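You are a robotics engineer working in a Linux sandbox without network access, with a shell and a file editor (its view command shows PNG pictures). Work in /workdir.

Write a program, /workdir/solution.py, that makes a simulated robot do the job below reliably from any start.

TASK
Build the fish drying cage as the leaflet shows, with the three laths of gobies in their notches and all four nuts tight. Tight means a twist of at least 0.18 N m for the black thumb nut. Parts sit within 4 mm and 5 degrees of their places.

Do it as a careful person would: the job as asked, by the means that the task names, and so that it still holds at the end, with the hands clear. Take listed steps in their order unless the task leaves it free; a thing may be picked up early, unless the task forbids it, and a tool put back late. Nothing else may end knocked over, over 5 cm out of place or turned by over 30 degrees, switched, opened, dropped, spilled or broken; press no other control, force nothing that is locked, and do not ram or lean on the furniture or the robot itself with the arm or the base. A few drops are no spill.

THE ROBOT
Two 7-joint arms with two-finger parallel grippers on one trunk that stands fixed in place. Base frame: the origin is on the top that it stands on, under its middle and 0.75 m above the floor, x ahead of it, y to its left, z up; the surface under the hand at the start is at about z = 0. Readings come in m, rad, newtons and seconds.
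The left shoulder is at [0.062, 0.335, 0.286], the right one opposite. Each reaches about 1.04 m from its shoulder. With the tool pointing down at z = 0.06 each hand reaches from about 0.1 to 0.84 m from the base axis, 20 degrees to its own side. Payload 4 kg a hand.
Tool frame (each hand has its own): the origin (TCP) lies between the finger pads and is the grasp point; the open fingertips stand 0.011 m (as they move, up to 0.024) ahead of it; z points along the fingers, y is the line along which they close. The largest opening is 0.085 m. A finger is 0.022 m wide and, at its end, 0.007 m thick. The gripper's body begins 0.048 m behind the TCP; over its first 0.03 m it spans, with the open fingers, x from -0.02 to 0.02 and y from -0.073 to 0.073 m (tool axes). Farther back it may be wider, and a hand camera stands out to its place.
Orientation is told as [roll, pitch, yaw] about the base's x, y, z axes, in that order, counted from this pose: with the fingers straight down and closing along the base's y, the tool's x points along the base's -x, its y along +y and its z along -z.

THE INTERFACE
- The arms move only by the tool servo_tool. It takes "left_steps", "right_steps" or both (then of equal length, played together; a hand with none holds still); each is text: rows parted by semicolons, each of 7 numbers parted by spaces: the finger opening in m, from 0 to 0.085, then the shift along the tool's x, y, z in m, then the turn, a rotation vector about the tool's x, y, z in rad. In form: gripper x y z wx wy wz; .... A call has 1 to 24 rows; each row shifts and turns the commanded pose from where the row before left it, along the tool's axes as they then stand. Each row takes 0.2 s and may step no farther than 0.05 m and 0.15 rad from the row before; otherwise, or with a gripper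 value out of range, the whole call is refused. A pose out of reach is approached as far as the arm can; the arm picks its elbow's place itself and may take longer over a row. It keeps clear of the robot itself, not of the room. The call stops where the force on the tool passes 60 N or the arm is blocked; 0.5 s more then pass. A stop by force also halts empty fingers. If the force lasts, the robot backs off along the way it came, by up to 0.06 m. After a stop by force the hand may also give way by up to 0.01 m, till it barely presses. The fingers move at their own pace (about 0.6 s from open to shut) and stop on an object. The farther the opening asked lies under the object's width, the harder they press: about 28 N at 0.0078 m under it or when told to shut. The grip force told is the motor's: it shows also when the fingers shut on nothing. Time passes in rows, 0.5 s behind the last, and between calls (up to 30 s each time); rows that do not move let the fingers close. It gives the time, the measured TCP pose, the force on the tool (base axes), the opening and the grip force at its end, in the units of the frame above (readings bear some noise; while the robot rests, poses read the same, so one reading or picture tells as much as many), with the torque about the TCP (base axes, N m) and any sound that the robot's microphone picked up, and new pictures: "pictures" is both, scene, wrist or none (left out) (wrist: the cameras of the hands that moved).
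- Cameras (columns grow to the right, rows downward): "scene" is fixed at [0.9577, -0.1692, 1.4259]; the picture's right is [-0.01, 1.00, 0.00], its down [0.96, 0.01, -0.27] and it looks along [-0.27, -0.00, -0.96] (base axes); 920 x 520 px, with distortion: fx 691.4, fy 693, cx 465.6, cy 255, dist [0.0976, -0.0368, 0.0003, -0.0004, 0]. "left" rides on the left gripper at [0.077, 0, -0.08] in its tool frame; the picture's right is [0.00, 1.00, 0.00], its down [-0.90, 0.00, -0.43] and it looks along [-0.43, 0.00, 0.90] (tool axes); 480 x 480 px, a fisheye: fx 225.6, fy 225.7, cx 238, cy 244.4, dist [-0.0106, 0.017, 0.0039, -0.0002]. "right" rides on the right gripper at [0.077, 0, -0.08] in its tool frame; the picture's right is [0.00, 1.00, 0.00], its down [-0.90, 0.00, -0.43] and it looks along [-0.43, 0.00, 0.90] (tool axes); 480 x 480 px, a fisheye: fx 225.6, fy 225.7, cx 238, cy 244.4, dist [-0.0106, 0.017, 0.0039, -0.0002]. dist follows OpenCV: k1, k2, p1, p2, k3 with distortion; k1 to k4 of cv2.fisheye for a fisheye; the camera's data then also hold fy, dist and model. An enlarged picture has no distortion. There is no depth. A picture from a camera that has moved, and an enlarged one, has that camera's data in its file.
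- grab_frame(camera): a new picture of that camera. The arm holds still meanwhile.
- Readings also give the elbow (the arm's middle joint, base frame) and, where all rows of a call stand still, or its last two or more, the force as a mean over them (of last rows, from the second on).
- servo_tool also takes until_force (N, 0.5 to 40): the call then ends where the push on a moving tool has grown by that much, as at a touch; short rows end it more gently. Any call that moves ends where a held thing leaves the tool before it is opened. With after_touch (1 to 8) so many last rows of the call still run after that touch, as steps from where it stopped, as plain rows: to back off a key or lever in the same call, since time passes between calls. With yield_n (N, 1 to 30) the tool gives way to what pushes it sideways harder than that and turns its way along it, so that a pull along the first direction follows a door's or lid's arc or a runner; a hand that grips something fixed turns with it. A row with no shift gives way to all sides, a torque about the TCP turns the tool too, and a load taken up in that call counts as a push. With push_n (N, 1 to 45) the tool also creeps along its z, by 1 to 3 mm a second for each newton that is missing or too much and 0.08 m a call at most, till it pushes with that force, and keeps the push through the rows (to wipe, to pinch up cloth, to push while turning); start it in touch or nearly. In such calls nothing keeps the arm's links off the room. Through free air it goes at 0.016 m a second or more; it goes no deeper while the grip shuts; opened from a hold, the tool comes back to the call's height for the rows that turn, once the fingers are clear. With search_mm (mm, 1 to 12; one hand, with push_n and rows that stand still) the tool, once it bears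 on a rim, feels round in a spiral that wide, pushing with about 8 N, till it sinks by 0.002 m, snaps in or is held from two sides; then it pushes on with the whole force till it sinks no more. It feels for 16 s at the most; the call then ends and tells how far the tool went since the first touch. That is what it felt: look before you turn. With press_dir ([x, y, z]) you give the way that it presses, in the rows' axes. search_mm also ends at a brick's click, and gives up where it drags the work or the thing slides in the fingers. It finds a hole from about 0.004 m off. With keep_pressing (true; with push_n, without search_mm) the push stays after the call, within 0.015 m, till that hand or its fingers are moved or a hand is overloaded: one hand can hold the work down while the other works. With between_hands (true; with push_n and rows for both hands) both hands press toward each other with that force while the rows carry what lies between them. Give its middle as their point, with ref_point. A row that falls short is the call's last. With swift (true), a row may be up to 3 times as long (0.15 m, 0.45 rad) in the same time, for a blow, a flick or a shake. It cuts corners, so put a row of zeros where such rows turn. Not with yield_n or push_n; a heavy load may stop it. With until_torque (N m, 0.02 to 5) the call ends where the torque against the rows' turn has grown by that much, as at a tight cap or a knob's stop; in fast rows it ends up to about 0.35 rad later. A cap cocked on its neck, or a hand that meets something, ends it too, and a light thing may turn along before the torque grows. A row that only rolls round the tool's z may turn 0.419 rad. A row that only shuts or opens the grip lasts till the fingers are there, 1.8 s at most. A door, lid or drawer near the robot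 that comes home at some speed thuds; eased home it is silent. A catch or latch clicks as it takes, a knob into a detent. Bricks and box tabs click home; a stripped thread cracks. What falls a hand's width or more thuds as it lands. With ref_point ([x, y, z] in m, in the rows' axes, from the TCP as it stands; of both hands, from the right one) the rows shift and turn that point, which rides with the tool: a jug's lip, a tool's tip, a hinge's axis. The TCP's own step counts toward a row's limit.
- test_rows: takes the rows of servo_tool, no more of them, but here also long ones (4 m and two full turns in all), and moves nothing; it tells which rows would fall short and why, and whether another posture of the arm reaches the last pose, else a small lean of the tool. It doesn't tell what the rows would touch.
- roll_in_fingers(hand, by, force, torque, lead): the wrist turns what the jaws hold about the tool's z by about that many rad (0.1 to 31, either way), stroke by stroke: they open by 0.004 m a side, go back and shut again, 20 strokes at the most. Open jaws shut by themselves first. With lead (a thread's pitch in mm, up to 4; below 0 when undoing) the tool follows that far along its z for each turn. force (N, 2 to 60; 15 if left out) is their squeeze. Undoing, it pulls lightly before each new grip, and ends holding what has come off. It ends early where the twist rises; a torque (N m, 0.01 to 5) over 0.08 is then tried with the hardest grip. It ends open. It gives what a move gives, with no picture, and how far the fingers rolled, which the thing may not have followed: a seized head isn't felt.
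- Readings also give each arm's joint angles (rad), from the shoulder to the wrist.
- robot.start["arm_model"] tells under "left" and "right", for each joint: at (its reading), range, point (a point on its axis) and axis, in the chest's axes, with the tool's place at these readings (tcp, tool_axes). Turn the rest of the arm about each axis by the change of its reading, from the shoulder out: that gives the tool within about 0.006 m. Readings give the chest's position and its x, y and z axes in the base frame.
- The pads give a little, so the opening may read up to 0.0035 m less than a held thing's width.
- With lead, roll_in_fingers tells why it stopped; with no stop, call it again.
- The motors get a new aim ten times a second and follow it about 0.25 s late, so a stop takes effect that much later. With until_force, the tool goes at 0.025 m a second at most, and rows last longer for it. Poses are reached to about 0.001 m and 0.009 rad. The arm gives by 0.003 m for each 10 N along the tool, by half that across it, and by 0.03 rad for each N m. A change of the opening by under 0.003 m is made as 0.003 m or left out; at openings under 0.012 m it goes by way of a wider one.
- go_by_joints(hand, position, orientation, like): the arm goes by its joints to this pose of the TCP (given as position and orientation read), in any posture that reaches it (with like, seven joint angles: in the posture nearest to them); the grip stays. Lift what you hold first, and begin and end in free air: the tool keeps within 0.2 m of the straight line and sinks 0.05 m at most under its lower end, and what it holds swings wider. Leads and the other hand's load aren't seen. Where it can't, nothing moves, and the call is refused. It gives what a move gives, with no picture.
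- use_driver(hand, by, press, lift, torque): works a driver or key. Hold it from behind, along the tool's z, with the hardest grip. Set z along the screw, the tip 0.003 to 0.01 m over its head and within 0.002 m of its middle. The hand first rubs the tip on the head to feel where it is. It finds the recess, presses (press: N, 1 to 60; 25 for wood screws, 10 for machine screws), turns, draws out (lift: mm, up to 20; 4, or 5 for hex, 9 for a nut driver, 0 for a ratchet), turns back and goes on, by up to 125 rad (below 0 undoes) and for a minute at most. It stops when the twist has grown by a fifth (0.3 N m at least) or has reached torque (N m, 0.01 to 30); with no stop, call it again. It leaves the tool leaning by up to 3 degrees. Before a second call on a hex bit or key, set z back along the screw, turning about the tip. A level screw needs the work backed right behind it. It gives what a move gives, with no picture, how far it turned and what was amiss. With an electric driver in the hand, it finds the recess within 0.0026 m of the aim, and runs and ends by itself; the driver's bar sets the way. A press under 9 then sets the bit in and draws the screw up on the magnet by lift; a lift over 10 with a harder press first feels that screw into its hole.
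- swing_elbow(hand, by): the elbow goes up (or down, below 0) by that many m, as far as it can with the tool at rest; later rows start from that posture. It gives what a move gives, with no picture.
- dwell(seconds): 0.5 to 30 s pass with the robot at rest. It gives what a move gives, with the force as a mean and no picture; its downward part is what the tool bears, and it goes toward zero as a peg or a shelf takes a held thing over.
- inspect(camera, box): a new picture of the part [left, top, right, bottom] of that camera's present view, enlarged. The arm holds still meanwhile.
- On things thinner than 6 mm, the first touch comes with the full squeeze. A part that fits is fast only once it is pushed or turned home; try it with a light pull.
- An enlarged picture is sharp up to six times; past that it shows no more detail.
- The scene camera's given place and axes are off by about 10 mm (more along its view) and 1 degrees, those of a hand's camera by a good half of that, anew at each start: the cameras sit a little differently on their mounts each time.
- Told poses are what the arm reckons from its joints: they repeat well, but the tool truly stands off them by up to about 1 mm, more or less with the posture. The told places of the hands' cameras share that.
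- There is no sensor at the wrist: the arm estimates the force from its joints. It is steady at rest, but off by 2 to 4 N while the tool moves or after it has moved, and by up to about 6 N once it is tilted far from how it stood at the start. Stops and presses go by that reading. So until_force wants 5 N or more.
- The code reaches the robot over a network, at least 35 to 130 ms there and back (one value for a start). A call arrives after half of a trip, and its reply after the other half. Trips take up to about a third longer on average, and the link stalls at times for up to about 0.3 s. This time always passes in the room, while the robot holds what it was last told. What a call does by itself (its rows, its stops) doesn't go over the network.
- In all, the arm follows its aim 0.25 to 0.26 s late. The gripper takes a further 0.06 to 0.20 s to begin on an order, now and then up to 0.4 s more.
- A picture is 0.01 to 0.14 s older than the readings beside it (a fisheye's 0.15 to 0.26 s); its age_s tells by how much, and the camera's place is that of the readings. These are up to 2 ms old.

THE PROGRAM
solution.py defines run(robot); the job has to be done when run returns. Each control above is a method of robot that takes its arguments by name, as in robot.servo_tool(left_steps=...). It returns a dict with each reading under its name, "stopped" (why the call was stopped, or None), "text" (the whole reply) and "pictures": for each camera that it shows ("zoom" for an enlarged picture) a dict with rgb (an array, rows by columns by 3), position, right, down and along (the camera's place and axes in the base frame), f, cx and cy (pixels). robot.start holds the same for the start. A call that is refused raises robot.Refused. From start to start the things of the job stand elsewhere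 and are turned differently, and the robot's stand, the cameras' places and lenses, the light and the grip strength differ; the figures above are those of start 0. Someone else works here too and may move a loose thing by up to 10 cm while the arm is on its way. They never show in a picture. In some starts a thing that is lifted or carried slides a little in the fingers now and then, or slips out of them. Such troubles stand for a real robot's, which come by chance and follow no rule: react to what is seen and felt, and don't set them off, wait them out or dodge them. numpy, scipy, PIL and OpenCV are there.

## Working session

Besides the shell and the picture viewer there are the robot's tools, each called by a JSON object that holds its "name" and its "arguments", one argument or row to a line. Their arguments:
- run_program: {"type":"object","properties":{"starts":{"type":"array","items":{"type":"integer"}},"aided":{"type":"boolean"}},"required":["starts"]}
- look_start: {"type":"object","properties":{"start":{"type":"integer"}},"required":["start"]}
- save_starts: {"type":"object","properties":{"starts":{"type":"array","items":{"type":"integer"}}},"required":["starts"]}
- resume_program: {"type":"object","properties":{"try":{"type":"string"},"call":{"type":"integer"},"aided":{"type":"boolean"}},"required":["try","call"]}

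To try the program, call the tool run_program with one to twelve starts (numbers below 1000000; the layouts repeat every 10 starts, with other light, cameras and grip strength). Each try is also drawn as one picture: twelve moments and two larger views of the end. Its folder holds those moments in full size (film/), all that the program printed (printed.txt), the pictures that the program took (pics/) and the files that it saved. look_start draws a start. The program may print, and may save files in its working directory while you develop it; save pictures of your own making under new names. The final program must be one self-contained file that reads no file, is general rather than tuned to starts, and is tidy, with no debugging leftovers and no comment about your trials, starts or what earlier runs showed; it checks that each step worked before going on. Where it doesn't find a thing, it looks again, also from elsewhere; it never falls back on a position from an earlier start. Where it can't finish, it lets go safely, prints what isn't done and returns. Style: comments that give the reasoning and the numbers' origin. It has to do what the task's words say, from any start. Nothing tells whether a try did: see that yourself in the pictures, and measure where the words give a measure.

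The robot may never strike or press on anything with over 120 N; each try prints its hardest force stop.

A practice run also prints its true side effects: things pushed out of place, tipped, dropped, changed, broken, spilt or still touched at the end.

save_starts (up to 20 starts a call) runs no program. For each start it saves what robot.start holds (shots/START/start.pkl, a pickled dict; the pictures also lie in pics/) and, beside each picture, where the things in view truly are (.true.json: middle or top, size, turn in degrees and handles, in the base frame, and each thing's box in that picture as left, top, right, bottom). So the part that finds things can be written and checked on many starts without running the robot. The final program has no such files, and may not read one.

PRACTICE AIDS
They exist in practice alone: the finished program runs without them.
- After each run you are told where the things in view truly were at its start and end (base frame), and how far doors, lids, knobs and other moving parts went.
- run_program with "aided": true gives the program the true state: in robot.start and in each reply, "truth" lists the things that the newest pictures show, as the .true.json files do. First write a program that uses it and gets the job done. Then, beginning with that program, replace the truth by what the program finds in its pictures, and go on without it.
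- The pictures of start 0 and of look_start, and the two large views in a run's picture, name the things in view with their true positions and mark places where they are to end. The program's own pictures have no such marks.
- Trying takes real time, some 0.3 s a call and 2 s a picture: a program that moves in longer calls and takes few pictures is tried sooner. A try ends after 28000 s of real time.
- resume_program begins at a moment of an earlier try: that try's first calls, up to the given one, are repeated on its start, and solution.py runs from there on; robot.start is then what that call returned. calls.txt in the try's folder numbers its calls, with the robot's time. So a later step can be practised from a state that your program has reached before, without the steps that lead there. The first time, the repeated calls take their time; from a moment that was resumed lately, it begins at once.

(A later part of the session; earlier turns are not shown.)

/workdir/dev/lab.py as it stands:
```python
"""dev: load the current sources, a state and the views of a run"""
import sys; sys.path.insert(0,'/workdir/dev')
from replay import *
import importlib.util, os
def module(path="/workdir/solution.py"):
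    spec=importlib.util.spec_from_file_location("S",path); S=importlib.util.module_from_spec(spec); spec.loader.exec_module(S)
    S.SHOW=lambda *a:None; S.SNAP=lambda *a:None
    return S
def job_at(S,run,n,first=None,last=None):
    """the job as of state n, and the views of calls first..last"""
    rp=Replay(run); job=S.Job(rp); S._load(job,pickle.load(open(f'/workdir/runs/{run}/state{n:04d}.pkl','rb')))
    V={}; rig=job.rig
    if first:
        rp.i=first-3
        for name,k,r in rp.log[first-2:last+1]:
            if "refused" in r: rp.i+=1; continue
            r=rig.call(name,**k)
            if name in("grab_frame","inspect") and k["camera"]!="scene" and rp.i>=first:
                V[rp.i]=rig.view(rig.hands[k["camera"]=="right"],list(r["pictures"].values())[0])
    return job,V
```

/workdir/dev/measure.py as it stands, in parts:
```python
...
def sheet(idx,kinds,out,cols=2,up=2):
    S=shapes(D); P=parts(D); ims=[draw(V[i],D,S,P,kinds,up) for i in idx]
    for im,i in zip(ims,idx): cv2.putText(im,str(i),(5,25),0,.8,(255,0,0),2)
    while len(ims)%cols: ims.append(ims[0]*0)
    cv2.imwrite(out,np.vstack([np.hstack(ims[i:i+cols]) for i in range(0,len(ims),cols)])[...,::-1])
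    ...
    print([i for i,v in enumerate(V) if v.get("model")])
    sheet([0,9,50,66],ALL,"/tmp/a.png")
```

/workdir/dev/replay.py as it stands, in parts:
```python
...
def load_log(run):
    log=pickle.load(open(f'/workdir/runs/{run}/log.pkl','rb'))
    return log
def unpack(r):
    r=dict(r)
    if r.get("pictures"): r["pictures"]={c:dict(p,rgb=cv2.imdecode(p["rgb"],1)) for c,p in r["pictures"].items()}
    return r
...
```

{"name": "run_program", "arguments": {
  "starts": [84,85,86,88,89,90,91,92,93,94,95,99],
  "aided": true
}}

```text
start 84: the program ran to its end; ended at 2510 s after 1399 calls; force stops 0; side effects: none; picture: runs/019_start84/film.png
truly, at the start (base frame, m): grooved post middle [0.608, -0.28, 0.076], turned 90.0 degrees; grooved post middle [0.608, -0.21, 0.076], turned 180.0 degrees; grooved post middle [0.608, -0.14, 0.076], turned 90.0 degrees; grooved post middle [0.608, -0.07, 0.076], turned 180.0 degrees; long gauze panel middle [0.423, -0.465, 0.074], turned 90.0 degrees; long gauze panel middle [0.498, -0.465, 0.074], turned 90.0 degrees; short gauze panel middle [0.572, -0.445, 0.075], turned 90.0 degrees; short gauze panel middle [0.647, -0.445, 0.075], turned 90.0 degrees; lath of gobies middle [0.675, 0.11, 0.07], turned 180.0 degrees; lath of gobies middle [0.63, 0.11, 0.07], turned 180.0 degrees; lath of gobies middle [0.585, 0.11, 0.07], turned 180.0 degrees; cage roof middle [0.46, 0.11, 0.025], turned 90.0 degrees; black thumb nut middle [0.67, -0.28, 0.016], turned 90.0 degrees; black thumb nut middle [0.67, -0.21, 0.016], turned 90.0 degrees; black thumb nut middle [0.67, -0.14, 0.016], turned 90.0 degrees; black thumb nut middle [0.67, -0.07, 0.016], turned 90.0 degrees
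truly, at the end (base frame, m): grooved post middle [0.54, -0.276, 0.096], turned 91.0 degrees; grooved post middle [0.408, -0.077, 0.096], turned -90.0 degrees; grooved post middle [0.411, -0.277, 0.096], turned 89.0 degrees; grooved post middle [0.537, -0.076, 0.096], turned 174.0 degrees; long gauze panel middle [0.538, -0.176, 0.095], turned -89.0 degrees; long gauze panel middle [0.409, -0.177, 0.095], turned -89.0 degrees; short gauze panel middle [0.475, -0.276, 0.095], turned -179.0 degrees; short gauze panel middle [0.472, -0.076, 0.095], turned -179.0 degrees; lath of gobies middle [0.534, 0.0, 0.033], turned 147.0 degrees; lath of gobies middle [0.473, -0.176, 0.107], turned 91.0 degrees; lath of gobies middle [0.474, -0.121, 0.107], turned -89.0 degrees; cage roof middle [0.46, 0.11, 0.025], turned 90.0 degrees; black thumb nut middle [0.67, -0.28, 0.016], turned 90.0 degrees; black thumb nut middle [0.67, -0.21, 0.016], turned 90.0 degrees; black thumb nut middle [0.67, -0.14, 0.016], turned 90.0 degrees; black thumb nut middle [0.67, -0.07, 0.016], turned 90.0 degrees
Setback: forced drop of the post
Setback: forced drop of the lath
Setback: a lath is not to be seen
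Setback: a lath is not to be seen
Setback: a lath is not to be seen
Setback: a lath is not to be seen
Setback: a lath is not to be seen
Setback: a lath is not to be seen
Not done: a lath is missing; a roof is missing; a nut is missing; a nut is missing; a nut is missing; a nut is missing
real s 3681 cpu 625 {'servo_tool': 1659, 'go_by_joints': 24, 'grab_frame': 429, 'inspect': 328, 'dwell': 5, 'swing_elbow': 10} calls 1400

start 85: the program ran to its end; ended at 1057 s after 637 calls; force stops 0; side effects: none; picture: runs/019_start85/film.png
truly, at the start (base frame, m): grooved post middle [0.608, -0.28, 0.076], turned 90.0 degrees; grooved post middle [0.608, -0.21, 0.076], turned 180.0 degrees; grooved post middle [0.608, -0.14, 0.076], turned 90.0 degrees; grooved post middle [0.608, -0.07, 0.076], turned 180.0 degrees; long gauze panel middle [0.424, -0.465, 0.074], turned 90.0 degrees; long gauze panel middle [0.499, -0.465, 0.074], turned 90.0 degrees; short gauze panel middle [0.572, -0.445, 0.075], turned 90.0 degrees; short gauze panel middle [0.647, -0.445, 0.075], turned 90.0 degrees; lath of gobies middle [0.675, 0.11, 0.07], turned 180.0 degrees; lath of gobies middle [0.63, 0.11, 0.07], turned 180.0 degrees; lath of gobies middle [0.585, 0.11, 0.07], turned 180.0 degrees; cage roof middle [0.46, 0.11, 0.025], turned 90.0 degrees; black thumb nut middle [0.67, -0.28, 0.016], turned 90.0 degrees; black thumb nut middle [0.67, -0.21, 0.016], turned 90.0 degrees; black thumb nut middle [0.67, -0.14, 0.016], turned 90.0 degrees; black thumb nut middle [0.67, -0.07, 0.016], turned 90.0 degrees
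truly, at the end (base frame, m): grooved post middle [0.539, -0.274, 0.096], turned 90.0 degrees; grooved post middle [0.408, -0.076, 0.096], turned -94.0 degrees; grooved post middle [0.408, -0.275, 0.096], turned 2.0 degrees; grooved post middle [0.538, -0.076, 0.096], turned -177.0 degrees; long gauze panel middle [0.428, -0.465, 0.074], turned 90.0 degrees; long gauze panel middle [0.492, -0.468, 0.075], turned 90.0 degrees; short gauze panel middle [0.473, -0.076, 0.095], turned -180.0 degrees; short gauze panel middle [0.493, -0.308, 0.068], turned -162.0 degrees; lath of gobies middle [0.675, 0.11, 0.07], turned 180.0 degrees; lath of gobies middle [0.63, 0.11, 0.07], turned 180.0 degrees; lath of gobies middle [0.585, 0.11, 0.07], turned 180.0 degrees; cage roof middle [0.46, 0.11, 0.025], turned 90.0 degrees; black thumb nut middle [0.67, -0.28, 0.016], turned 90.0 degrees; black thumb nut middle [0.67, -0.21, 0.016], turned 90.0 degrees; black thumb nut middle [0.67, -0.14, 0.016], turned 90.0 degrees; black thumb nut middle [0.67, -0.07, 0.016], turned 90.0 degrees
Setback: forced drop of the short panel
Setback: no hand can bring a short panel to its place
Setback: no hand can bring a short panel to its place
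Setback: no hand can bring a short panel to its place
Setback: no hand can bring a short panel to its place
Setback: no hand can bring a short panel to its place
Setback: no hand can bring a short panel to its place
Not done: a short panel is missing; a long panel is missing; a long panel is missing; a lath is missing; a lath is missing; a lath is missing; a roof is missing; a nut is missing; a nut is missing; a nut is missing; a nut is missing
real s 1967 cpu 319 {'servo_tool': 689, 'go_by_joints': 11, 'grab_frame': 210, 'inspect': 170, 'dwell': 3, 'swing_elbow': 9} calls 638

start 86: the program ran to its end; ended at 1138 s after 870 calls; force stops 0; side effects: none; picture: runs/019_start86/film.png
truly, at the start (base frame, m): grooved post middle [0.608, -0.08, 0.076], turned 90.0 degrees; grooved post middle [0.608, -0.01, 0.076], turned 180.0 degrees; grooved post middle [0.608, 0.06, 0.076], turned 90.0 degrees; grooved post middle [0.608, 0.13, 0.076], turned 180.0 degrees; long gauze panel middle [0.424, -0.265, 0.074], turned 90.0 degrees; long gauze panel middle [0.499, -0.265, 0.074], turned 90.0 degrees; short gauze panel middle [0.572, -0.245, 0.075], turned 90.0 degrees; short gauze panel middle [0.647, -0.245, 0.075], turned 90.0 degrees; lath of gobies middle [0.675, 0.31, 0.07], turned 180.0 degrees; lath of gobies middle [0.63, 0.31, 0.07], turned 180.0 degrees; lath of gobies middle [0.585, 0.31, 0.07], turned 180.0 degrees; cage roof middle [0.46, 0.31, 0.025], turned 90.0 degrees; black thumb nut middle [0.67, -0.08, 0.016], turned 90.0 degrees; black thumb nut middle [0.67, -0.01, 0.016], turned 90.0 degrees; black thumb nut middle [0.67, 0.06, 0.016], turned 90.0 degrees; black thumb nut middle [0.67, 0.13, 0.016], turned 90.0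 degrees
truly, at the end (base frame, m): grooved post middle [0.537, -0.076, 0.096], turned 89.0 degrees; grooved post middle [0.407, -0.074, 0.096], turned -1.0 degrees; grooved post middle [0.537, 0.124, 0.096], turned 178.0 degrees; long gauze panel middle [0.537, 0.024, 0.095], turned 90.0 degrees; short gauze panel middle [0.473, 0.124, 0.095], turned 0.0 degrees; short gauze panel middle [0.472, -0.074, 0.095], turned -1.0 degrees; lath of gobies middle [0.471, -0.03, 0.107], turned -91.0 degrees; lath of gobies middle [0.472, 0.025, 0.107], turned -90.0 degrees; cage roof middle [0.473, 0.025, 0.18], turned 90.0 degrees; black thumb nut middle [0.408, -0.075, 0.186], turned 90.0 degrees; black thumb nut middle [0.67, -0.01, 0.016], turned 90.0 degrees; black thumb nut middle [0.67, 0.06, 0.016], turned 90.0 degrees; black thumb nut middle [0.408, 0.125, 0.186], turned 45.0 degrees; scrap tray middle [0.565, -0.645, 0.014], turned 90.0 degrees; fish drying cage leaflet middle [0.245, 0.327, 0.133], turned 92.0 degrees; hand seamer leaflet middle [0.291, -0.875, 0.133], turned 90.0 degrees
Setback: forced drop of the long panel
Setback: forced drop of the nut
Not done: a nut is missing; a nut is missing; a nut is not known to be tight; a nut is not known to be tight
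real s 2067 cpu 234 {'servo_tool': 858, 'go_by_joints': 11, 'grab_frame': 275, 'inspect': 211, 'dwell': 2, 'swing_elbow': 4} calls 871

start 88: the program ran to its end; ended at 2467 s after 1419 calls; force stops 0; side effects: none; picture: runs/019_start88/film.png
truly, at the start (base frame, m): grooved post middle [0.608, -0.28, 0.076], turned 90.0 degrees; grooved post middle [0.608, -0.21, 0.076], turned 180.0 degrees; grooved post middle [0.608, -0.14, 0.076], turned 90.0 degrees; grooved post middle [0.608, -0.07, 0.076], turned 180.0 degrees; long gauze panel middle [0.423, -0.465, 0.074], turned 90.0 degrees; long gauze panel middle [0.498, -0.465, 0.074], turned 90.0 degrees; short gauze panel middle [0.572, -0.445, 0.075], turned 90.0 degrees; short gauze panel middle [0.647, -0.445, 0.075], turned 90.0 degrees; lath of gobies middle [0.675, 0.11, 0.07], turned 180.0 degrees; lath of gobies middle [0.63, 0.11, 0.07], turned 180.0 degrees; lath of gobies middle [0.585, 0.11, 0.07], turned 180.0 degrees; cage roof middle [0.46, 0.11, 0.025], turned 90.0 degrees; black thumb nut middle [0.67, -0.28, 0.016], turned 90.0 degrees; black thumb nut middle [0.67, -0.21, 0.016], turned 90.0 degrees; black thumb nut middle [0.67, -0.14, 0.016], turned 90.0 degrees; black thumb nut middle [0.67, -0.07, 0.016], turned 90.0 degrees
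truly, at the end (base frame, m): grooved post middle [0.538, -0.275, 0.096], turned 90.0 degrees; grooved post middle [0.538, -0.075, 0.096], turned -179.0 degrees; grooved post middle [0.408, -0.274, 0.096], turned -1.0 degrees; grooved post middle [0.408, -0.075, 0.096], turned -89.0 degrees; long gauze panel middle [0.408, -0.175, 0.095], turned -90.0 degrees; long gauze panel middle [0.537, -0.174, 0.095], turned -90.0 degrees; short gauze panel middle [0.473, -0.076, 0.095], turned 180.0 degrees; short gauze panel middle [0.473, -0.275, 0.095], turned 180.0 degrees; lath of gobies middle [0.474, -0.23, 0.107], turned 90.0 degrees; lath of gobies middle [0.473, -0.119, 0.107], turned -90.0 degrees; lath of gobies middle [0.431, 0.022, 0.028], turned -21.0 degrees; cage roof middle [0.46, 0.11, 0.025], turned 90.0 degrees; black thumb nut middle [0.67, -0.28, 0.016], turned 90.0 degrees; black thumb nut middle [0.67, -0.21, 0.016], turned 90.0 degrees; black thumb nut middle [0.67, -0.14, 0.016], turned 90.0 degrees; black thumb nut middle [0.67, -0.07, 0.016], turned 90.0 degrees
Setback: forced drop of the short panel
Setback: forced drop of the lath
Setback: a lath is not to be seen
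Setback: a lath is not to be seen
Setback: a lath is not to be seen
Setback: a lath is not to be seen
Setback: a lath is not to be seen
Setback: a lath is not to be seen
Setback: a lath is not to be seen
Not done: a lath is missing; a roof is missing; a nut is missing; a nut is missing; a nut is missing; a nut is missing
real s 3716 cpu 657 {'servo_tool': 1613, 'go_by_joints': 12, 'grab_frame': 413, 'inspect': 315, 'dwell': 5, 'swing_elbow': 13} calls 1420

start 89: the program ran to its end; ended at 2200 s after 1284 calls; force stops 0; side effects: none; picture: runs/019_start89/film.png
truly, at the start (base frame, m): grooved post middle [0.608, -0.28, 0.076], turned 90.0 degrees; grooved post middle [0.608, -0.21, 0.076], turned 180.0 degrees; grooved post middle [0.608, -0.14, 0.076], turned 90.0 degrees; grooved post middle [0.608, -0.07, 0.076], turned 180.0 degrees; long gauze panel middle [0.424, -0.465, 0.074], turned 90.0 degrees; long gauze panel middle [0.499, -0.465, 0.074], turned 90.0 degrees; short gauze panel middle [0.572, -0.445, 0.075], turned 90.0 degrees; short gauze panel middle [0.647, -0.445, 0.075], turned 90.0 degrees; lath of gobies middle [0.675, 0.11, 0.07], turned 180.0 degrees; lath of gobies middle [0.63, 0.11, 0.07], turned 180.0 degrees; lath of gobies middle [0.585, 0.11, 0.07], turned 180.0 degrees; cage roof middle [0.46, 0.11, 0.025], turned 90.0 degrees; black thumb nut middle [0.67, -0.28, 0.016], turned 90.0 degrees; black thumb nut middle [0.67, -0.21, 0.016], turned 90.0 degrees; black thumb nut middle [0.67, -0.14, 0.016], turned 90.0 degrees; black thumb nut middle [0.67, -0.07, 0.016], turned 90.0 degrees
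truly, at the end (base frame, m): grooved post middle [0.538, -0.274, 0.096], turned 92.0 degrees; grooved post middle [0.537, -0.075, 0.096], turned -177.0 degrees; grooved post middle [0.409, -0.275, 0.096], turned 0.0 degrees; grooved post middle [0.408, -0.075, 0.096], turned -93.0 degrees; long gauze panel middle [0.408, -0.176, 0.095], turned -90.0 degrees; long gauze panel middle [0.537, -0.175, 0.095], turned -90.0 degrees; short gauze panel middle [0.473, -0.075, 0.095], turned 180.0 degrees; short gauze panel middle [0.473, -0.274, 0.095], turned -180.0 degrees; lath of gobies middle [0.605, -0.093, 0.029], turned -163.0 degrees; lath of gobies middle [0.473, -0.175, 0.107], turned 90.0 degrees; lath of gobies middle [0.472, -0.121, 0.107], turned -90.0 degrees; cage roof middle [0.46, 0.11, 0.025], turned 90.0 degrees; black thumb nut middle [0.67, -0.28, 0.016], turned 90.0 degrees; black thumb nut middle [0.67, -0.21, 0.016], turned 90.0 degrees; black thumb nut middle [0.67, -0.14, 0.016], turned 90.0 degrees; black thumb nut middle [0.67, -0.07, 0.016], turned 90.0 degrees
Setback: forced drop of the lath
Setback: a lath is not to be seen
Setback: a lath is not to be seen
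Setback: a lath is not to be seen
Setback: a lath is not to be seen
Setback: a lath is not to be seen
Setback: a lath is not to be seen
Not done: a lath is missing; a roof is missing; a nut is missing; a nut is missing; a nut is missing; a nut is missing
real s 3399 cpu 603 {'servo_tool': 1413, 'go_by_joints': 13, 'grab_frame': 375, 'inspect': 288, 'dwell': 2, 'swing_elbow': 6} calls 1285

start 90: the program ran to its end; ended at 1492 s after 910 calls; force stops 0; side effects: none; picture: runs/019_start90/film.png
truly, at the start (base frame, m): grooved post middle [0.608, -0.28, 0.076], turned 90.0 degrees; grooved post middle [0.608, -0.21, 0.076], turned 180.0 degrees; grooved post middle [0.608, -0.14, 0.076], turned 90.0 degrees; grooved post middle [0.608, -0.07, 0.076], turned 180.0 degrees; long gauze panel middle [0.423, -0.465, 0.074], turned 90.0 degrees; long gauze panel middle [0.498, -0.465, 0.074], turned 90.0 degrees; short gauze panel middle [0.572, -0.445, 0.075], turned 90.0 degrees; short gauze panel middle [0.647, -0.445, 0.075], turned 90.0 degrees; lath of gobies middle [0.675, 0.11, 0.07], turned 180.0 degrees; lath of gobies middle [0.63, 0.11, 0.07], turned 180.0 degrees; lath of gobies middle [0.585, 0.11, 0.07], turned 180.0 degrees; cage roof middle [0.46, 0.11, 0.025], turned 90.0 degrees; black thumb nut middle [0.67, -0.28, 0.016], turned 90.0 degrees; black thumb nut middle [0.67, -0.21, 0.016], turned 90.0 degrees; black thumb nut middle [0.67, -0.14, 0.016], turned 90.0 degrees; black thumb nut middle [0.67, -0.07, 0.016], turned 90.0 degrees
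truly, at the end (base frame, m): grooved post middle [0.539, -0.275, 0.096], turned 89.0 degrees; grooved post middle [0.408, -0.075, 0.096], turned -90.0 degrees; grooved post middle [0.408, -0.274, 0.096], turned 93.0 degrees; grooved post middle [0.539, -0.075, 0.096], turned 180.0 degrees; long gauze panel middle [0.407, -0.174, 0.095], turned -90.0 degrees; long gauze panel middle [0.576, -0.411, 0.04], turned 92.0 degrees; short gauze panel middle [0.473, -0.074, 0.095], turned 180.0 degrees; short gauze panel middle [0.473, -0.274, 0.095], turned 180.0 degrees; lath of gobies middle [0.675, 0.11, 0.07], turned 180.0 degrees; lath of gobies middle [0.63, 0.11, 0.07], turned 180.0 degrees; lath of gobies middle [0.585, 0.11, 0.07], turned 180.0 degrees; cage roof middle [0.46, 0.11, 0.025], turned 90.0 degrees; black thumb nut middle [0.67, -0.28, 0.016], turned 90.0 degrees; black thumb nut middle [0.67, -0.21, 0.016], turned 90.0 degrees; black thumb nut middle [0.67, -0.14, 0.016], turned 90.0 degrees; black thumb nut middle [0.67, -0.07, 0.016], turned 90.0 degrees
Setback: forced drop of the post
Setback: the long panel slipped out of the right hand
Setback: the fingers did not close on the long panel
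Setback: the fingers did not close on the long panel
Setback: stopped in row 1 (right hand): the held thing left the tool; the commanded pose is now the measured one
Setback: the fingers did not close on the long panel
Setback: the fingers did not close on the long panel
Setback: the fingers did not close on the long panel
Not done: a long panel is missing; a lath is missing; a lath is missing; a lath is missing; a roof is missing; a nut is missing; a nut is missing; a nut is missing; a nut is missing
real s 2618 cpu 373 {'servo_tool': 974, 'go_by_joints': 30, 'grab_frame': 294, 'inspect': 227, 'dwell': 1, 'swing_elbow': 12} calls 911

start 91: the program ran to its end; ended at 1110 s after 639 calls; force stops 0; side effects: none; picture: runs/019_start91/film.png
truly, at the start (base frame, m): grooved post middle [0.608, -0.08, 0.076], turned 90.0 degrees; grooved post middle [0.608, -0.01, 0.076], turned 180.0 degrees; grooved post middle [0.608, 0.06, 0.076], turned 90.0 degrees; grooved post middle [0.608, 0.13, 0.076], turned 180.0 degrees; long gauze panel middle [0.424, -0.265, 0.074], turned 90.0 degrees; long gauze panel middle [0.499, -0.265, 0.074], turned 90.0 degrees; short gauze panel middle [0.572, -0.245, 0.075], turned 90.0 degrees; short gauze panel middle [0.647, -0.245, 0.075], turned 90.0 degrees; lath of gobies middle [0.675, 0.31, 0.07], turned 180.0 degrees; lath of gobies middle [0.63, 0.31, 0.07], turned 180.0 degrees; lath of gobies middle [0.585, 0.31, 0.07], turned 180.0 degrees; cage roof middle [0.46, 0.31, 0.025], turned 90.0 degrees; black thumb nut middle [0.67, -0.08, 0.016], turned 90.0 degrees; black thumb nut middle [0.67, -0.01, 0.016], turned 90.0 degrees; black thumb nut middle [0.67, 0.06, 0.016], turned 90.0 degrees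; black thumb nut middle [0.67, 0.13, 0.016], turned 90.0 degrees
truly, at the end (base frame, m): grooved post middle [0.538, -0.076, 0.096], turned 90.0 degrees; grooved post middle [0.409, 0.124, 0.096], turned -90.0 degrees; grooved post middle [0.408, -0.076, 0.096], turned 0.0 degrees; grooved post middle [0.538, 0.125, 0.096], turned 180.0 degrees; long gauze panel middle [0.427, -0.265, 0.074], turned 90.0 degrees; long gauze panel middle [0.487, -0.266, 0.074], turned 90.0 degrees; short gauze panel middle [0.523, -0.166, 0.066], turned 87.0 degrees; short gauze panel middle [0.473, -0.076, 0.095], turned 0.0 degrees; lath of gobies middle [0.675, 0.31, 0.07], turned 180.0 degrees; lath of gobies middle [0.63, 0.31, 0.07], turned 180.0 degrees; lath of gobies middle [0.585, 0.31, 0.07], turned 180.0 degrees; cage roof middle [0.46, 0.31, 0.025], turned 90.0 degrees; black thumb nut middle [0.67, -0.08, 0.016], turned 90.0 degrees; black thumb nut middle [0.67, -0.01, 0.016], turned 90.0 degrees; black thumb nut middle [0.67, 0.06, 0.016], turned 90.0 degrees; black thumb nut middle [0.67, 0.13, 0.016], turned 90.0 degrees
Setback: forced drop of the short panel
Setback: no hand can bring a short panel to its place
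Setback: no hand can bring a short panel to its place
Setback: no hand can bring a short panel to its place
Setback: no hand can bring a short panel to its place
Setback: no hand can bring a short panel to its place
Setback: no hand can bring a short panel to its place
Not done: a short panel is missing; a long panel is missing; a long panel is missing; a lath is missing; a lath is missing; a lath is missing; a roof is missing; a nut is missing; a nut is missing; a nut is missing; a nut is missing
real s 2058 cpu 339 {'servo_tool': 685, 'go_by_joints': 13, 'grab_frame': 217, 'inspect': 179, 'dwell': 2, 'swing_elbow': 9} calls 640

start 92: the program ran to its end; ended at 1344 s after 1018 calls; force stops 0; side effects: none; picture: runs/019_start92/film.png
truly, at the start (base frame, m): grooved post middle [0.608, -0.08, 0.076], turned 90.0 degrees; grooved post middle [0.608, -0.01, 0.076], turned 180.0 degrees; grooved post middle [0.608, 0.06, 0.076], turned 90.0 degrees; grooved post middle [0.608, 0.13, 0.076], turned 180.0 degrees; long gauze panel middle [0.424, -0.265, 0.074], turned 90.0 degrees; long gauze panel middle [0.499, -0.265, 0.074], turned 90.0 degrees; short gauze panel middle [0.572, -0.245, 0.075], turned 90.0 degrees; short gauze panel middle [0.647, -0.245, 0.075], turned 90.0 degrees; lath of gobies middle [0.675, 0.31, 0.07], turned 180.0 degrees; lath of gobies middle [0.63, 0.31, 0.07], turned 180.0 degrees; lath of gobies middle [0.585, 0.31, 0.07], turned 180.0 degrees; cage roof middle [0.46, 0.31, 0.025], turned 90.0 degrees; black thumb nut middle [0.67, -0.08, 0.016], turned 90.0 degrees; black thumb nut middle [0.67, -0.01, 0.016], turned 90.0 degrees; black thumb nut middle [0.67, 0.06, 0.016], turned 90.0 degrees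; black thumb nut middle [0.67, 0.13, 0.016], turned 90.0 degrees
truly, at the end (base frame, m): grooved post middle [0.538, -0.075, 0.096], turned 92.0 degrees; grooved post middle [0.409, -0.076, 0.096], turned 0.0 degrees; grooved post middle [0.537, 0.125, 0.096], turned 178.0 degrees; long gauze panel middle [0.537, 0.025, 0.095], turned 90.0 degrees; short gauze panel middle [0.473, 0.125, 0.095], turned 0.0 degrees; short gauze panel middle [0.474, -0.075, 0.095], turned 1.0 degrees; lath of gobies middle [0.473, -0.031, 0.107], turned -90.0 degrees; cage roof middle [0.474, 0.024, 0.18], turned 91.0 degrees; black thumb nut middle [0.409, -0.075, 0.186], turned 91.0 degrees; black thumb nut middle [0.67, -0.01, 0.016], turned 90.0 degrees; black thumb nut middle [0.67, 0.06, 0.016], turned 90.0 degrees; black thumb nut middle [0.538, 0.125, 0.186], turned 45.0 degrees; scrap tray middle [0.565, -0.645, 0.014], turned 90.0 degrees; hand seamer leaflet middle [0.291, -0.875, 0.133], turned 90.0 degrees; fish drying cage leaflet middle [0.24, 0.258, 0.133], turned 84.0 degrees; brass thumb nut middle [0.66, -0.78, 0.008], turned 90.0 degrees
Setback: forced drop of the long panel
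Setback: the lath does not sit
Setback: the lath does not sit
Setback: forced drop of the nut
Not done: a nut is missing; a nut is missing; a nut is not known to be tight; a nut is not known to be tight
real s 2438 cpu 292 {'servo_tool': 1036, 'go_by_joints': 11, 'grab_frame': 317, 'inspect': 231, 'dwell': 3, 'swing_elbow': 2} calls 1019

start 93: the program ran to its end; ended at 1556 s after 953 calls; force stops 0; side effects: none; picture: runs/019_start93/film.png
truly, at the start (base frame, m): grooved post middle [0.608, -0.28, 0.076], turned 90.0 degrees; grooved post middle [0.608, -0.21, 0.076], turned 180.0 degrees; grooved post middle [0.608, -0.14, 0.076], turned 90.0 degrees; grooved post middle [0.608, -0.07, 0.076], turned 180.0 degrees; long gauze panel middle [0.423, -0.465, 0.074], turned 90.0 degrees; long gauze panel middle [0.498, -0.465, 0.074], turned 90.0 degrees; short gauze panel middle [0.572, -0.445, 0.075], turned 90.0 degrees; short gauze panel middle [0.647, -0.445, 0.075], turned 90.0 degrees; lath of gobies middle [0.675, 0.11, 0.07], turned 180.0 degrees; lath of gobies middle [0.63, 0.11, 0.07], turned 180.0 degrees; lath of gobies middle [0.585, 0.11, 0.07], turned 180.0 degrees; cage roof middle [0.46, 0.11, 0.025], turned 90.0 degrees; black thumb nut middle [0.67, -0.28, 0.016], turned 90.0 degrees; black thumb nut middle [0.67, -0.21, 0.016], turned 90.0 degrees; black thumb nut middle [0.67, -0.14, 0.016], turned 90.0 degrees; black thumb nut middle [0.67, -0.07, 0.016], turned 90.0 degrees
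truly, at the end (base frame, m): grooved post middle [0.539, -0.275, 0.096], turned 89.0 degrees; grooved post middle [0.539, -0.075, 0.096], turned -180.0 degrees; grooved post middle [0.409, -0.274, 0.096], turned 2.0 degrees; grooved post middle [0.408, -0.075, 0.096], turned -90.0 degrees; long gauze panel middle [0.456, -0.354, 0.023], turned -180.0 degrees; long gauze panel middle [0.408, -0.175, 0.095], turned -90.0 degrees; short gauze panel middle [0.474, -0.075, 0.095], turned -180.0 degrees; short gauze panel middle [0.473, -0.274, 0.095], turned 180.0 degrees; lath of gobies middle [0.675, 0.11, 0.07], turned 180.0 degrees; lath of gobies middle [0.63, 0.11, 0.07], turned 180.0 degrees; lath of gobies middle [0.585, 0.11, 0.07], turned 180.0 degrees; cage roof middle [0.46, 0.11, 0.025], turned 90.0 degrees; black thumb nut middle [0.67, -0.28, 0.016], turned 90.0 degrees; black thumb nut middle [0.67, -0.21, 0.016], turned 90.0 degrees; black thumb nut middle [0.67, -0.14, 0.016], turned 90.0 degrees; black thumb nut middle [0.67, -0.07, 0.016], turned 90.0 degrees
Setback: forced drop of the post
Setback: forced drop of the long panel
Setback: the fingers did not close on the long panel
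Setback: the fingers did not close on the long panel
Setback: the fingers did not close on the long panel
Setback: the fingers did not close on the long panel
Setback: the fingers did not close on the long panel
Setback: the fingers did not close on the long panel
Not done: a long panel is missing; a lath is missing; a lath is missing; a lath is missing; a roof is missing; a nut is missing; a nut is missing; a nut is missing; a nut is missing
real s 2724 cpu 416 {'servo_tool': 1023, 'go_by_joints': 57, 'grab_frame': 277, 'inspect': 221, 'dwell': 3, 'swing_elbow': 11} calls 954

start 94: the program ran to its end; ended at 3437 s after 1880 calls; force stops 0; side effects: none; picture: runs/019_start94/film.png
truly, at the start (base frame, m): grooved post middle [0.608, -0.28, 0.076], turned 90.0 degrees; grooved post middle [0.608, -0.21, 0.076], turned 180.0 degrees; grooved post middle [0.608, -0.14, 0.076], turned 90.0 degrees; grooved post middle [0.608, -0.07, 0.076], turned 180.0 degrees; long gauze panel middle [0.423, -0.465, 0.074], turned 90.0 degrees; long gauze panel middle [0.498, -0.465, 0.074], turned 90.0 degrees; short gauze panel middle [0.572, -0.445, 0.075], turned 90.0 degrees; short gauze panel middle [0.647, -0.445, 0.075], turned 90.0 degrees; lath of gobies middle [0.675, 0.11, 0.07], turned 180.0 degrees; lath of gobies middle [0.63, 0.11, 0.07], turned 180.0 degrees; lath of gobies middle [0.585, 0.11, 0.07], turned 180.0 degrees; cage roof middle [0.46, 0.11, 0.025], turned 90.0 degrees; black thumb nut middle [0.67, -0.28, 0.016], turned 90.0 degrees; black thumb nut middle [0.67, -0.21, 0.016], turned 90.0 degrees; black thumb nut middle [0.67, -0.14, 0.016], turned 90.0 degrees; black thumb nut middle [0.67, -0.07, 0.016], turned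 90.0 degrees
truly, at the end (base frame, m): grooved post middle [0.538, -0.276, 0.096], turned 90.0 degrees; grooved post middle [0.538, -0.076, 0.096], turned -174.0 degrees; grooved post middle [0.407, -0.276, 0.096], turned 0.0 degrees; grooved post middle [0.408, -0.076, 0.096], turned -96.0 degrees; long gauze panel middle [0.407, -0.177, 0.095], turned -90.0 degrees; long gauze panel middle [0.539, -0.177, 0.095], turned -90.0 degrees; short gauze panel middle [0.472, -0.275, 0.095], turned 180.0 degrees; short gauze panel middle [0.473, -0.077, 0.095], turned -180.0 degrees; lath of gobies middle [0.674, 0.019, 0.07], turned -180.0 degrees; lath of gobies middle [0.47, -0.231, 0.107], turned 89.0 degrees; lath of gobies middle [0.482, -0.121, 0.159], turned 90.0 degrees; cage roof middle [0.46, 0.11, 0.025], turned 90.0 degrees; black thumb nut middle [0.67, -0.28, 0.016], turned 90.0 degrees; black thumb nut middle [0.67, -0.21, 0.016], turned 90.0 degrees; black thumb nut middle [0.67, -0.14, 0.016], turned 90.0 degrees; black thumb nut middle [0.67, -0.07, 0.016], turned 90.0 degrees
Setback: forced drop of the short panel
Setback: forced drop of the lath
Setback: the lath met something on its way down
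Setback: the lath met something on its way down
Setback: the lath met something on its way down
Setback: the lath met something on its way down
Setback: the lath met something on its way down
Setback: the lath met something on its way down
Setback: the lath met something on its way down
Setback: the lath met something on its way down
Setback: the lath is caught on something
Not done: a lath is missing; a lath is missing; a roof is missing; a nut is missing; a nut is missing; a nut is missing; a nut is missing
real s 5406 cpu 931 {'servo_tool': 2846, 'go_by_joints': 11, 'grab_frame': 491, 'inspect': 393, 'dwell': 4, 'swing_elbow': 51} calls 1881

start 95: the program ran to its end; ended at 1466 s after 911 calls; force stops 0; side effects: none; picture: runs/019_start95/film.png
truly, at the start (base frame, m): grooved post middle [0.608, -0.28, 0.076], turned 90.0 degrees; grooved post middle [0.608, -0.21, 0.076], turned 180.0 degrees; grooved post middle [0.608, -0.14, 0.076], turned 90.0 degrees; grooved post middle [0.608, -0.07, 0.076], turned 180.0 degrees; long gauze panel middle [0.424, -0.465, 0.074], turned 90.0 degrees; long gauze panel middle [0.499, -0.465, 0.074], turned 90.0 degrees; short gauze panel middle [0.572, -0.445, 0.075], turned 90.0 degrees; short gauze panel middle [0.647, -0.445, 0.075], turned 90.0 degrees; lath of gobies middle [0.675, 0.11, 0.07], turned 180.0 degrees; lath of gobies middle [0.63, 0.11, 0.07], turned 180.0 degrees; lath of gobies middle [0.585, 0.11, 0.07], turned 180.0 degrees; cage roof middle [0.46, 0.11, 0.025], turned 90.0 degrees; black thumb nut middle [0.67, -0.28, 0.016], turned 90.0 degrees; black thumb nut middle [0.67, -0.21, 0.016], turned 90.0 degrees; black thumb nut middle [0.67, -0.14, 0.016], turned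 90.0 degrees; black thumb nut middle [0.67, -0.07, 0.016], turned 90.0 degrees
truly, at the end (base frame, m): grooved post middle [0.538, -0.275, 0.096], turned 91.0 degrees; grooved post middle [0.538, -0.076, 0.096], turned -179.0 degrees; grooved post middle [0.408, -0.274, 0.096], turned -2.0 degrees; grooved post middle [0.407, -0.075, 0.096], turned -90.0 degrees; long gauze panel middle [0.408, -0.175, 0.095], turned -90.0 degrees; long gauze panel middle [0.538, -0.175, 0.095], turned -90.0 degrees; short gauze panel middle [0.472, -0.075, 0.095], turned 180.0 degrees; short gauze panel middle [0.474, -0.275, 0.095], turned -180.0 degrees; lath of gobies middle [0.473, -0.175, 0.107], turned -90.0 degrees; lath of gobies middle [0.604, -0.01, 0.019], turned 98.0 degrees; lath of gobies middle [0.472, -0.12, 0.107], turned -89.0 degrees; cage roof middle [0.46, 0.11, 0.025], turned 90.0 degrees; black thumb nut middle [0.67, -0.28, 0.016], turned 90.0 degrees; black thumb nut middle [0.67, -0.21, 0.016], turned 90.0 degrees; black thumb nut middle [0.67, -0.14, 0.016], turned 90.0 degrees; black thumb nut middle [0.67, -0.07, 0.016], turned 90.0 degrees
Setback: forced drop of the lath
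Setback: no hand can bring a lath to its place
Setback: no hand can bring a lath to its place
Setback: no hand can bring a lath to its place
Setback: no hand can bring a lath to its place
Setback: no hand can bring a lath to its place
Setback: no hand can bring a lath to its place
Setback: no hand can bring a lath to its place
Not done: a lath is missing; a roof is missing; a nut is missing; a nut is missing; a nut is missing; a nut is missing
real s 2638 cpu 383 {'servo_tool': 994, 'go_by_joints': 16, 'grab_frame': 300, 'inspect': 222, 'dwell': 1, 'swing_elbow': 1} calls 912

start 99: the program ran to its end; ended at 1977 s after 1091 calls; force stops 0; side effects: none; picture: runs/019_start99/film.png
truly, at the start (base frame, m): grooved post middle [0.608, -0.28, 0.076], turned 90.0 degrees; grooved post middle [0.608, -0.21, 0.076], turned 180.0 degrees; grooved post middle [0.608, -0.14, 0.076], turned 90.0 degrees; grooved post middle [0.608, -0.07, 0.076], turned 180.0 degrees; long gauze panel middle [0.424, -0.465, 0.074], turned 90.0 degrees; long gauze panel middle [0.499, -0.465, 0.074], turned 90.0 degrees; short gauze panel middle [0.572, -0.445, 0.075], turned 90.0 degrees; short gauze panel middle [0.647, -0.445, 0.075], turned 90.0 degrees; lath of gobies middle [0.675, 0.11, 0.07], turned 180.0 degrees; lath of gobies middle [0.63, 0.11, 0.07], turned 180.0 degrees; lath of gobies middle [0.585, 0.11, 0.07], turned 180.0 degrees; cage roof middle [0.46, 0.11, 0.025], turned 90.0 degrees; black thumb nut middle [0.67, -0.28, 0.016], turned 90.0 degrees; black thumb nut middle [0.67, -0.21, 0.016], turned 90.0 degrees; black thumb nut middle [0.67, -0.14, 0.016], turned 90.0 degrees; black thumb nut middle [0.67, -0.07, 0.016], turned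 90.0 degrees
truly, at the end (base frame, m): grooved post middle [0.539, -0.276, 0.096], turned 90.0 degrees; grooved post middle [0.408, -0.074, 0.096], turned -90.0 degrees; grooved post middle [0.409, -0.274, 0.096], turned 6.0 degrees; grooved post middle [0.538, -0.075, 0.096], turned 180.0 degrees; long gauze panel middle [0.471, -0.175, 0.067], turned -30.0 degrees; long gauze panel middle [0.496, -0.363, 0.06], turned 147.0 degrees; short gauze panel middle [0.474, -0.275, 0.095], turned 178.0 degrees; short gauze panel middle [0.473, -0.074, 0.095], turned 180.0 degrees; lath of gobies middle [0.675, 0.11, 0.07], turned -180.0 degrees; lath of gobies middle [0.63, 0.11, 0.07], turned -180.0 degrees; lath of gobies middle [0.585, 0.11, 0.07], turned -180.0 degrees; cage roof middle [0.46, 0.11, 0.025], turned 90.0 degrees; black thumb nut middle [0.67, -0.28, 0.016], turned 90.0 degrees; black thumb nut middle [0.67, -0.21, 0.016], turned 90.0 degrees; black thumb nut middle [0.67, -0.14, 0.016], turned 90.0 degrees; black thumb nut middle [0.67, -0.07, 0.016], turned 90.0 degrees
Setback: forced drop of the post
Setback: the long panel slipped out of the right hand
Setback: forced drop of the long panel
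Setback: the fingers did not close on the long panel
Setback: the fingers did not close on the long panel
Setback: a pose is out of reach
Setback: the fingers did not close on the long panel
Setback: a pose is out of reach
Not done: a long panel is missing; a long panel is missing; a lath is missing; a lath is missing; a lath is missing; a roof is missing; a nut is missing; a nut is missing; a nut is missing; a nut is missing
real s 3105 cpu 563 {'servo_tool': 1199, 'go_by_joints': 21, 'grab_frame': 297, 'inspect': 245, 'dwell': 4, 'swing_elbow': 69} calls 1092
```

```bash
cd /workdir; cat > dev/after.py <<'E'
"""usage: after.py run:call,run:call,...  the zoom pictures of the next look round"""
from lab import *
ims=[]; per=int(sys.argv[2]) if sys.argv[2:] else 2
for a in sys.argv[1].split(','):
    run,i=a.split(':'); run=run if '_' in run else '019_start'+run; log=load_log(run); z=[(j,r) for j,(n,k,r) in enumerate(log) if j>int(i) and n=='inspect'][:5]
    for j,r in [z[0],z[2],z[4],z[1],z[3]][:per]:
        im=unpack(r)['pictures']['zoom']['rgb'][...,:3].copy(); cv2.putText(im,f"{run[-2:]} #{j}",(4,16),0,.6,(255,0,255),2); ims.append(im)
sheet(ims,'/tmp/a.png',4)
E
for s in 84 85 86 88 89 90 91 92 93 94 95 99; do echo "== $s"; grep -E "^DROP|slipped|stood at" runs/019_start$s/notes.txt | cut -c1-100; done
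```

```text
== 84
DROP #136 post row 16 at [ 411.1 -277.4  231. ]
#360    stood at -1.3178088104148777
#481    stood at -2.4139013131456304
#562    stood at -1.9685090605237252
DROP #689 lath row 11 at [561.8 -86.1 308.8]
== 85
#252    stood at -1.9662855729132844
DROP #319 short panel row 16 at [ 472.2 -276.3  210.3]
== 86
#255    stood at -1.3162749339396262
#373    stood at -1.1108599359922824
DROP #422 long panel row 3 at [ 495.2 -266.7  210.7]
DROP #776 nut row 3 at [668.4 -79.4 209.9]
== 88
#257    stood at -0.4621248468415842
DROP #320 short panel row 16 at [ 472.  -272.3  211.2]
#453    stood at -2.6310480403331575
DROP #555 lath row 12 at [497.  -67.3 309.9]
== 89
#255    stood at -1.4011526032578354
#378    stood at -2.4475836046373156
DROP #549 lath row 11 at [559.7 -85.4 307.5]
== 90
DROP #134 post row 12 at [ 454.2 -245.3  225.3]
#350    stood at -1.3846435602012028
#473    stood at -2.2009209615358944
SETBACK #524 the long panel slipped out of the right hand
== 91
#253    stood at -3.7337488240728605
DROP #316 short panel row 7 at [ 537.5 -128.3  210. ]
== 92
#259    stood at 3.0155586331093374
DROP #371 long panel row 13 at [407.8  24.2 211.3]
#454    stood at -2.324090781859467
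DROP #897 nut row 1 at [669.6 -79.3 148. ]
== 93
DROP #181 post row 11 at [471.1 -73.8 225. ]
#367    stood at -1.3197627206111908
#488    stood at -2.434567479514725
DROP #538 long panel row 12 at [ 468.3 -363.1  212.1]
== 94
DROP #229 short panel row 17 at [475.4 -74.9 210.5]
#322    stood at -1.1553147734807354
#437    stood at -1.0052920651135375
DROP #529 lath row 14 at [ 477.1 -111.2  309.3]
== 95
#247    stood at -1.1592936276861727
#370    stood at -2.4380089843857173
DROP #515 lath row 11 at [542.2 -87.4 308.3]
== 99
DROP #183 post row 6 at [537.5 -75.8 229.9]
#319    stood at -1.083339535041028
#444    stood at -2.6886006771877704
SETBACK #452 the long panel slipped out of the right hand
DROP #504 long panel row 12 at [ 469.1 -364.1  211.5]
```

```bash
cd /workdir/dev; python3 after.py 84:689,88:555,89:549,95:515,94:529,85:319,91:316,90:524,93:538,99:452,99:504 1
```

```text
(no output)
```

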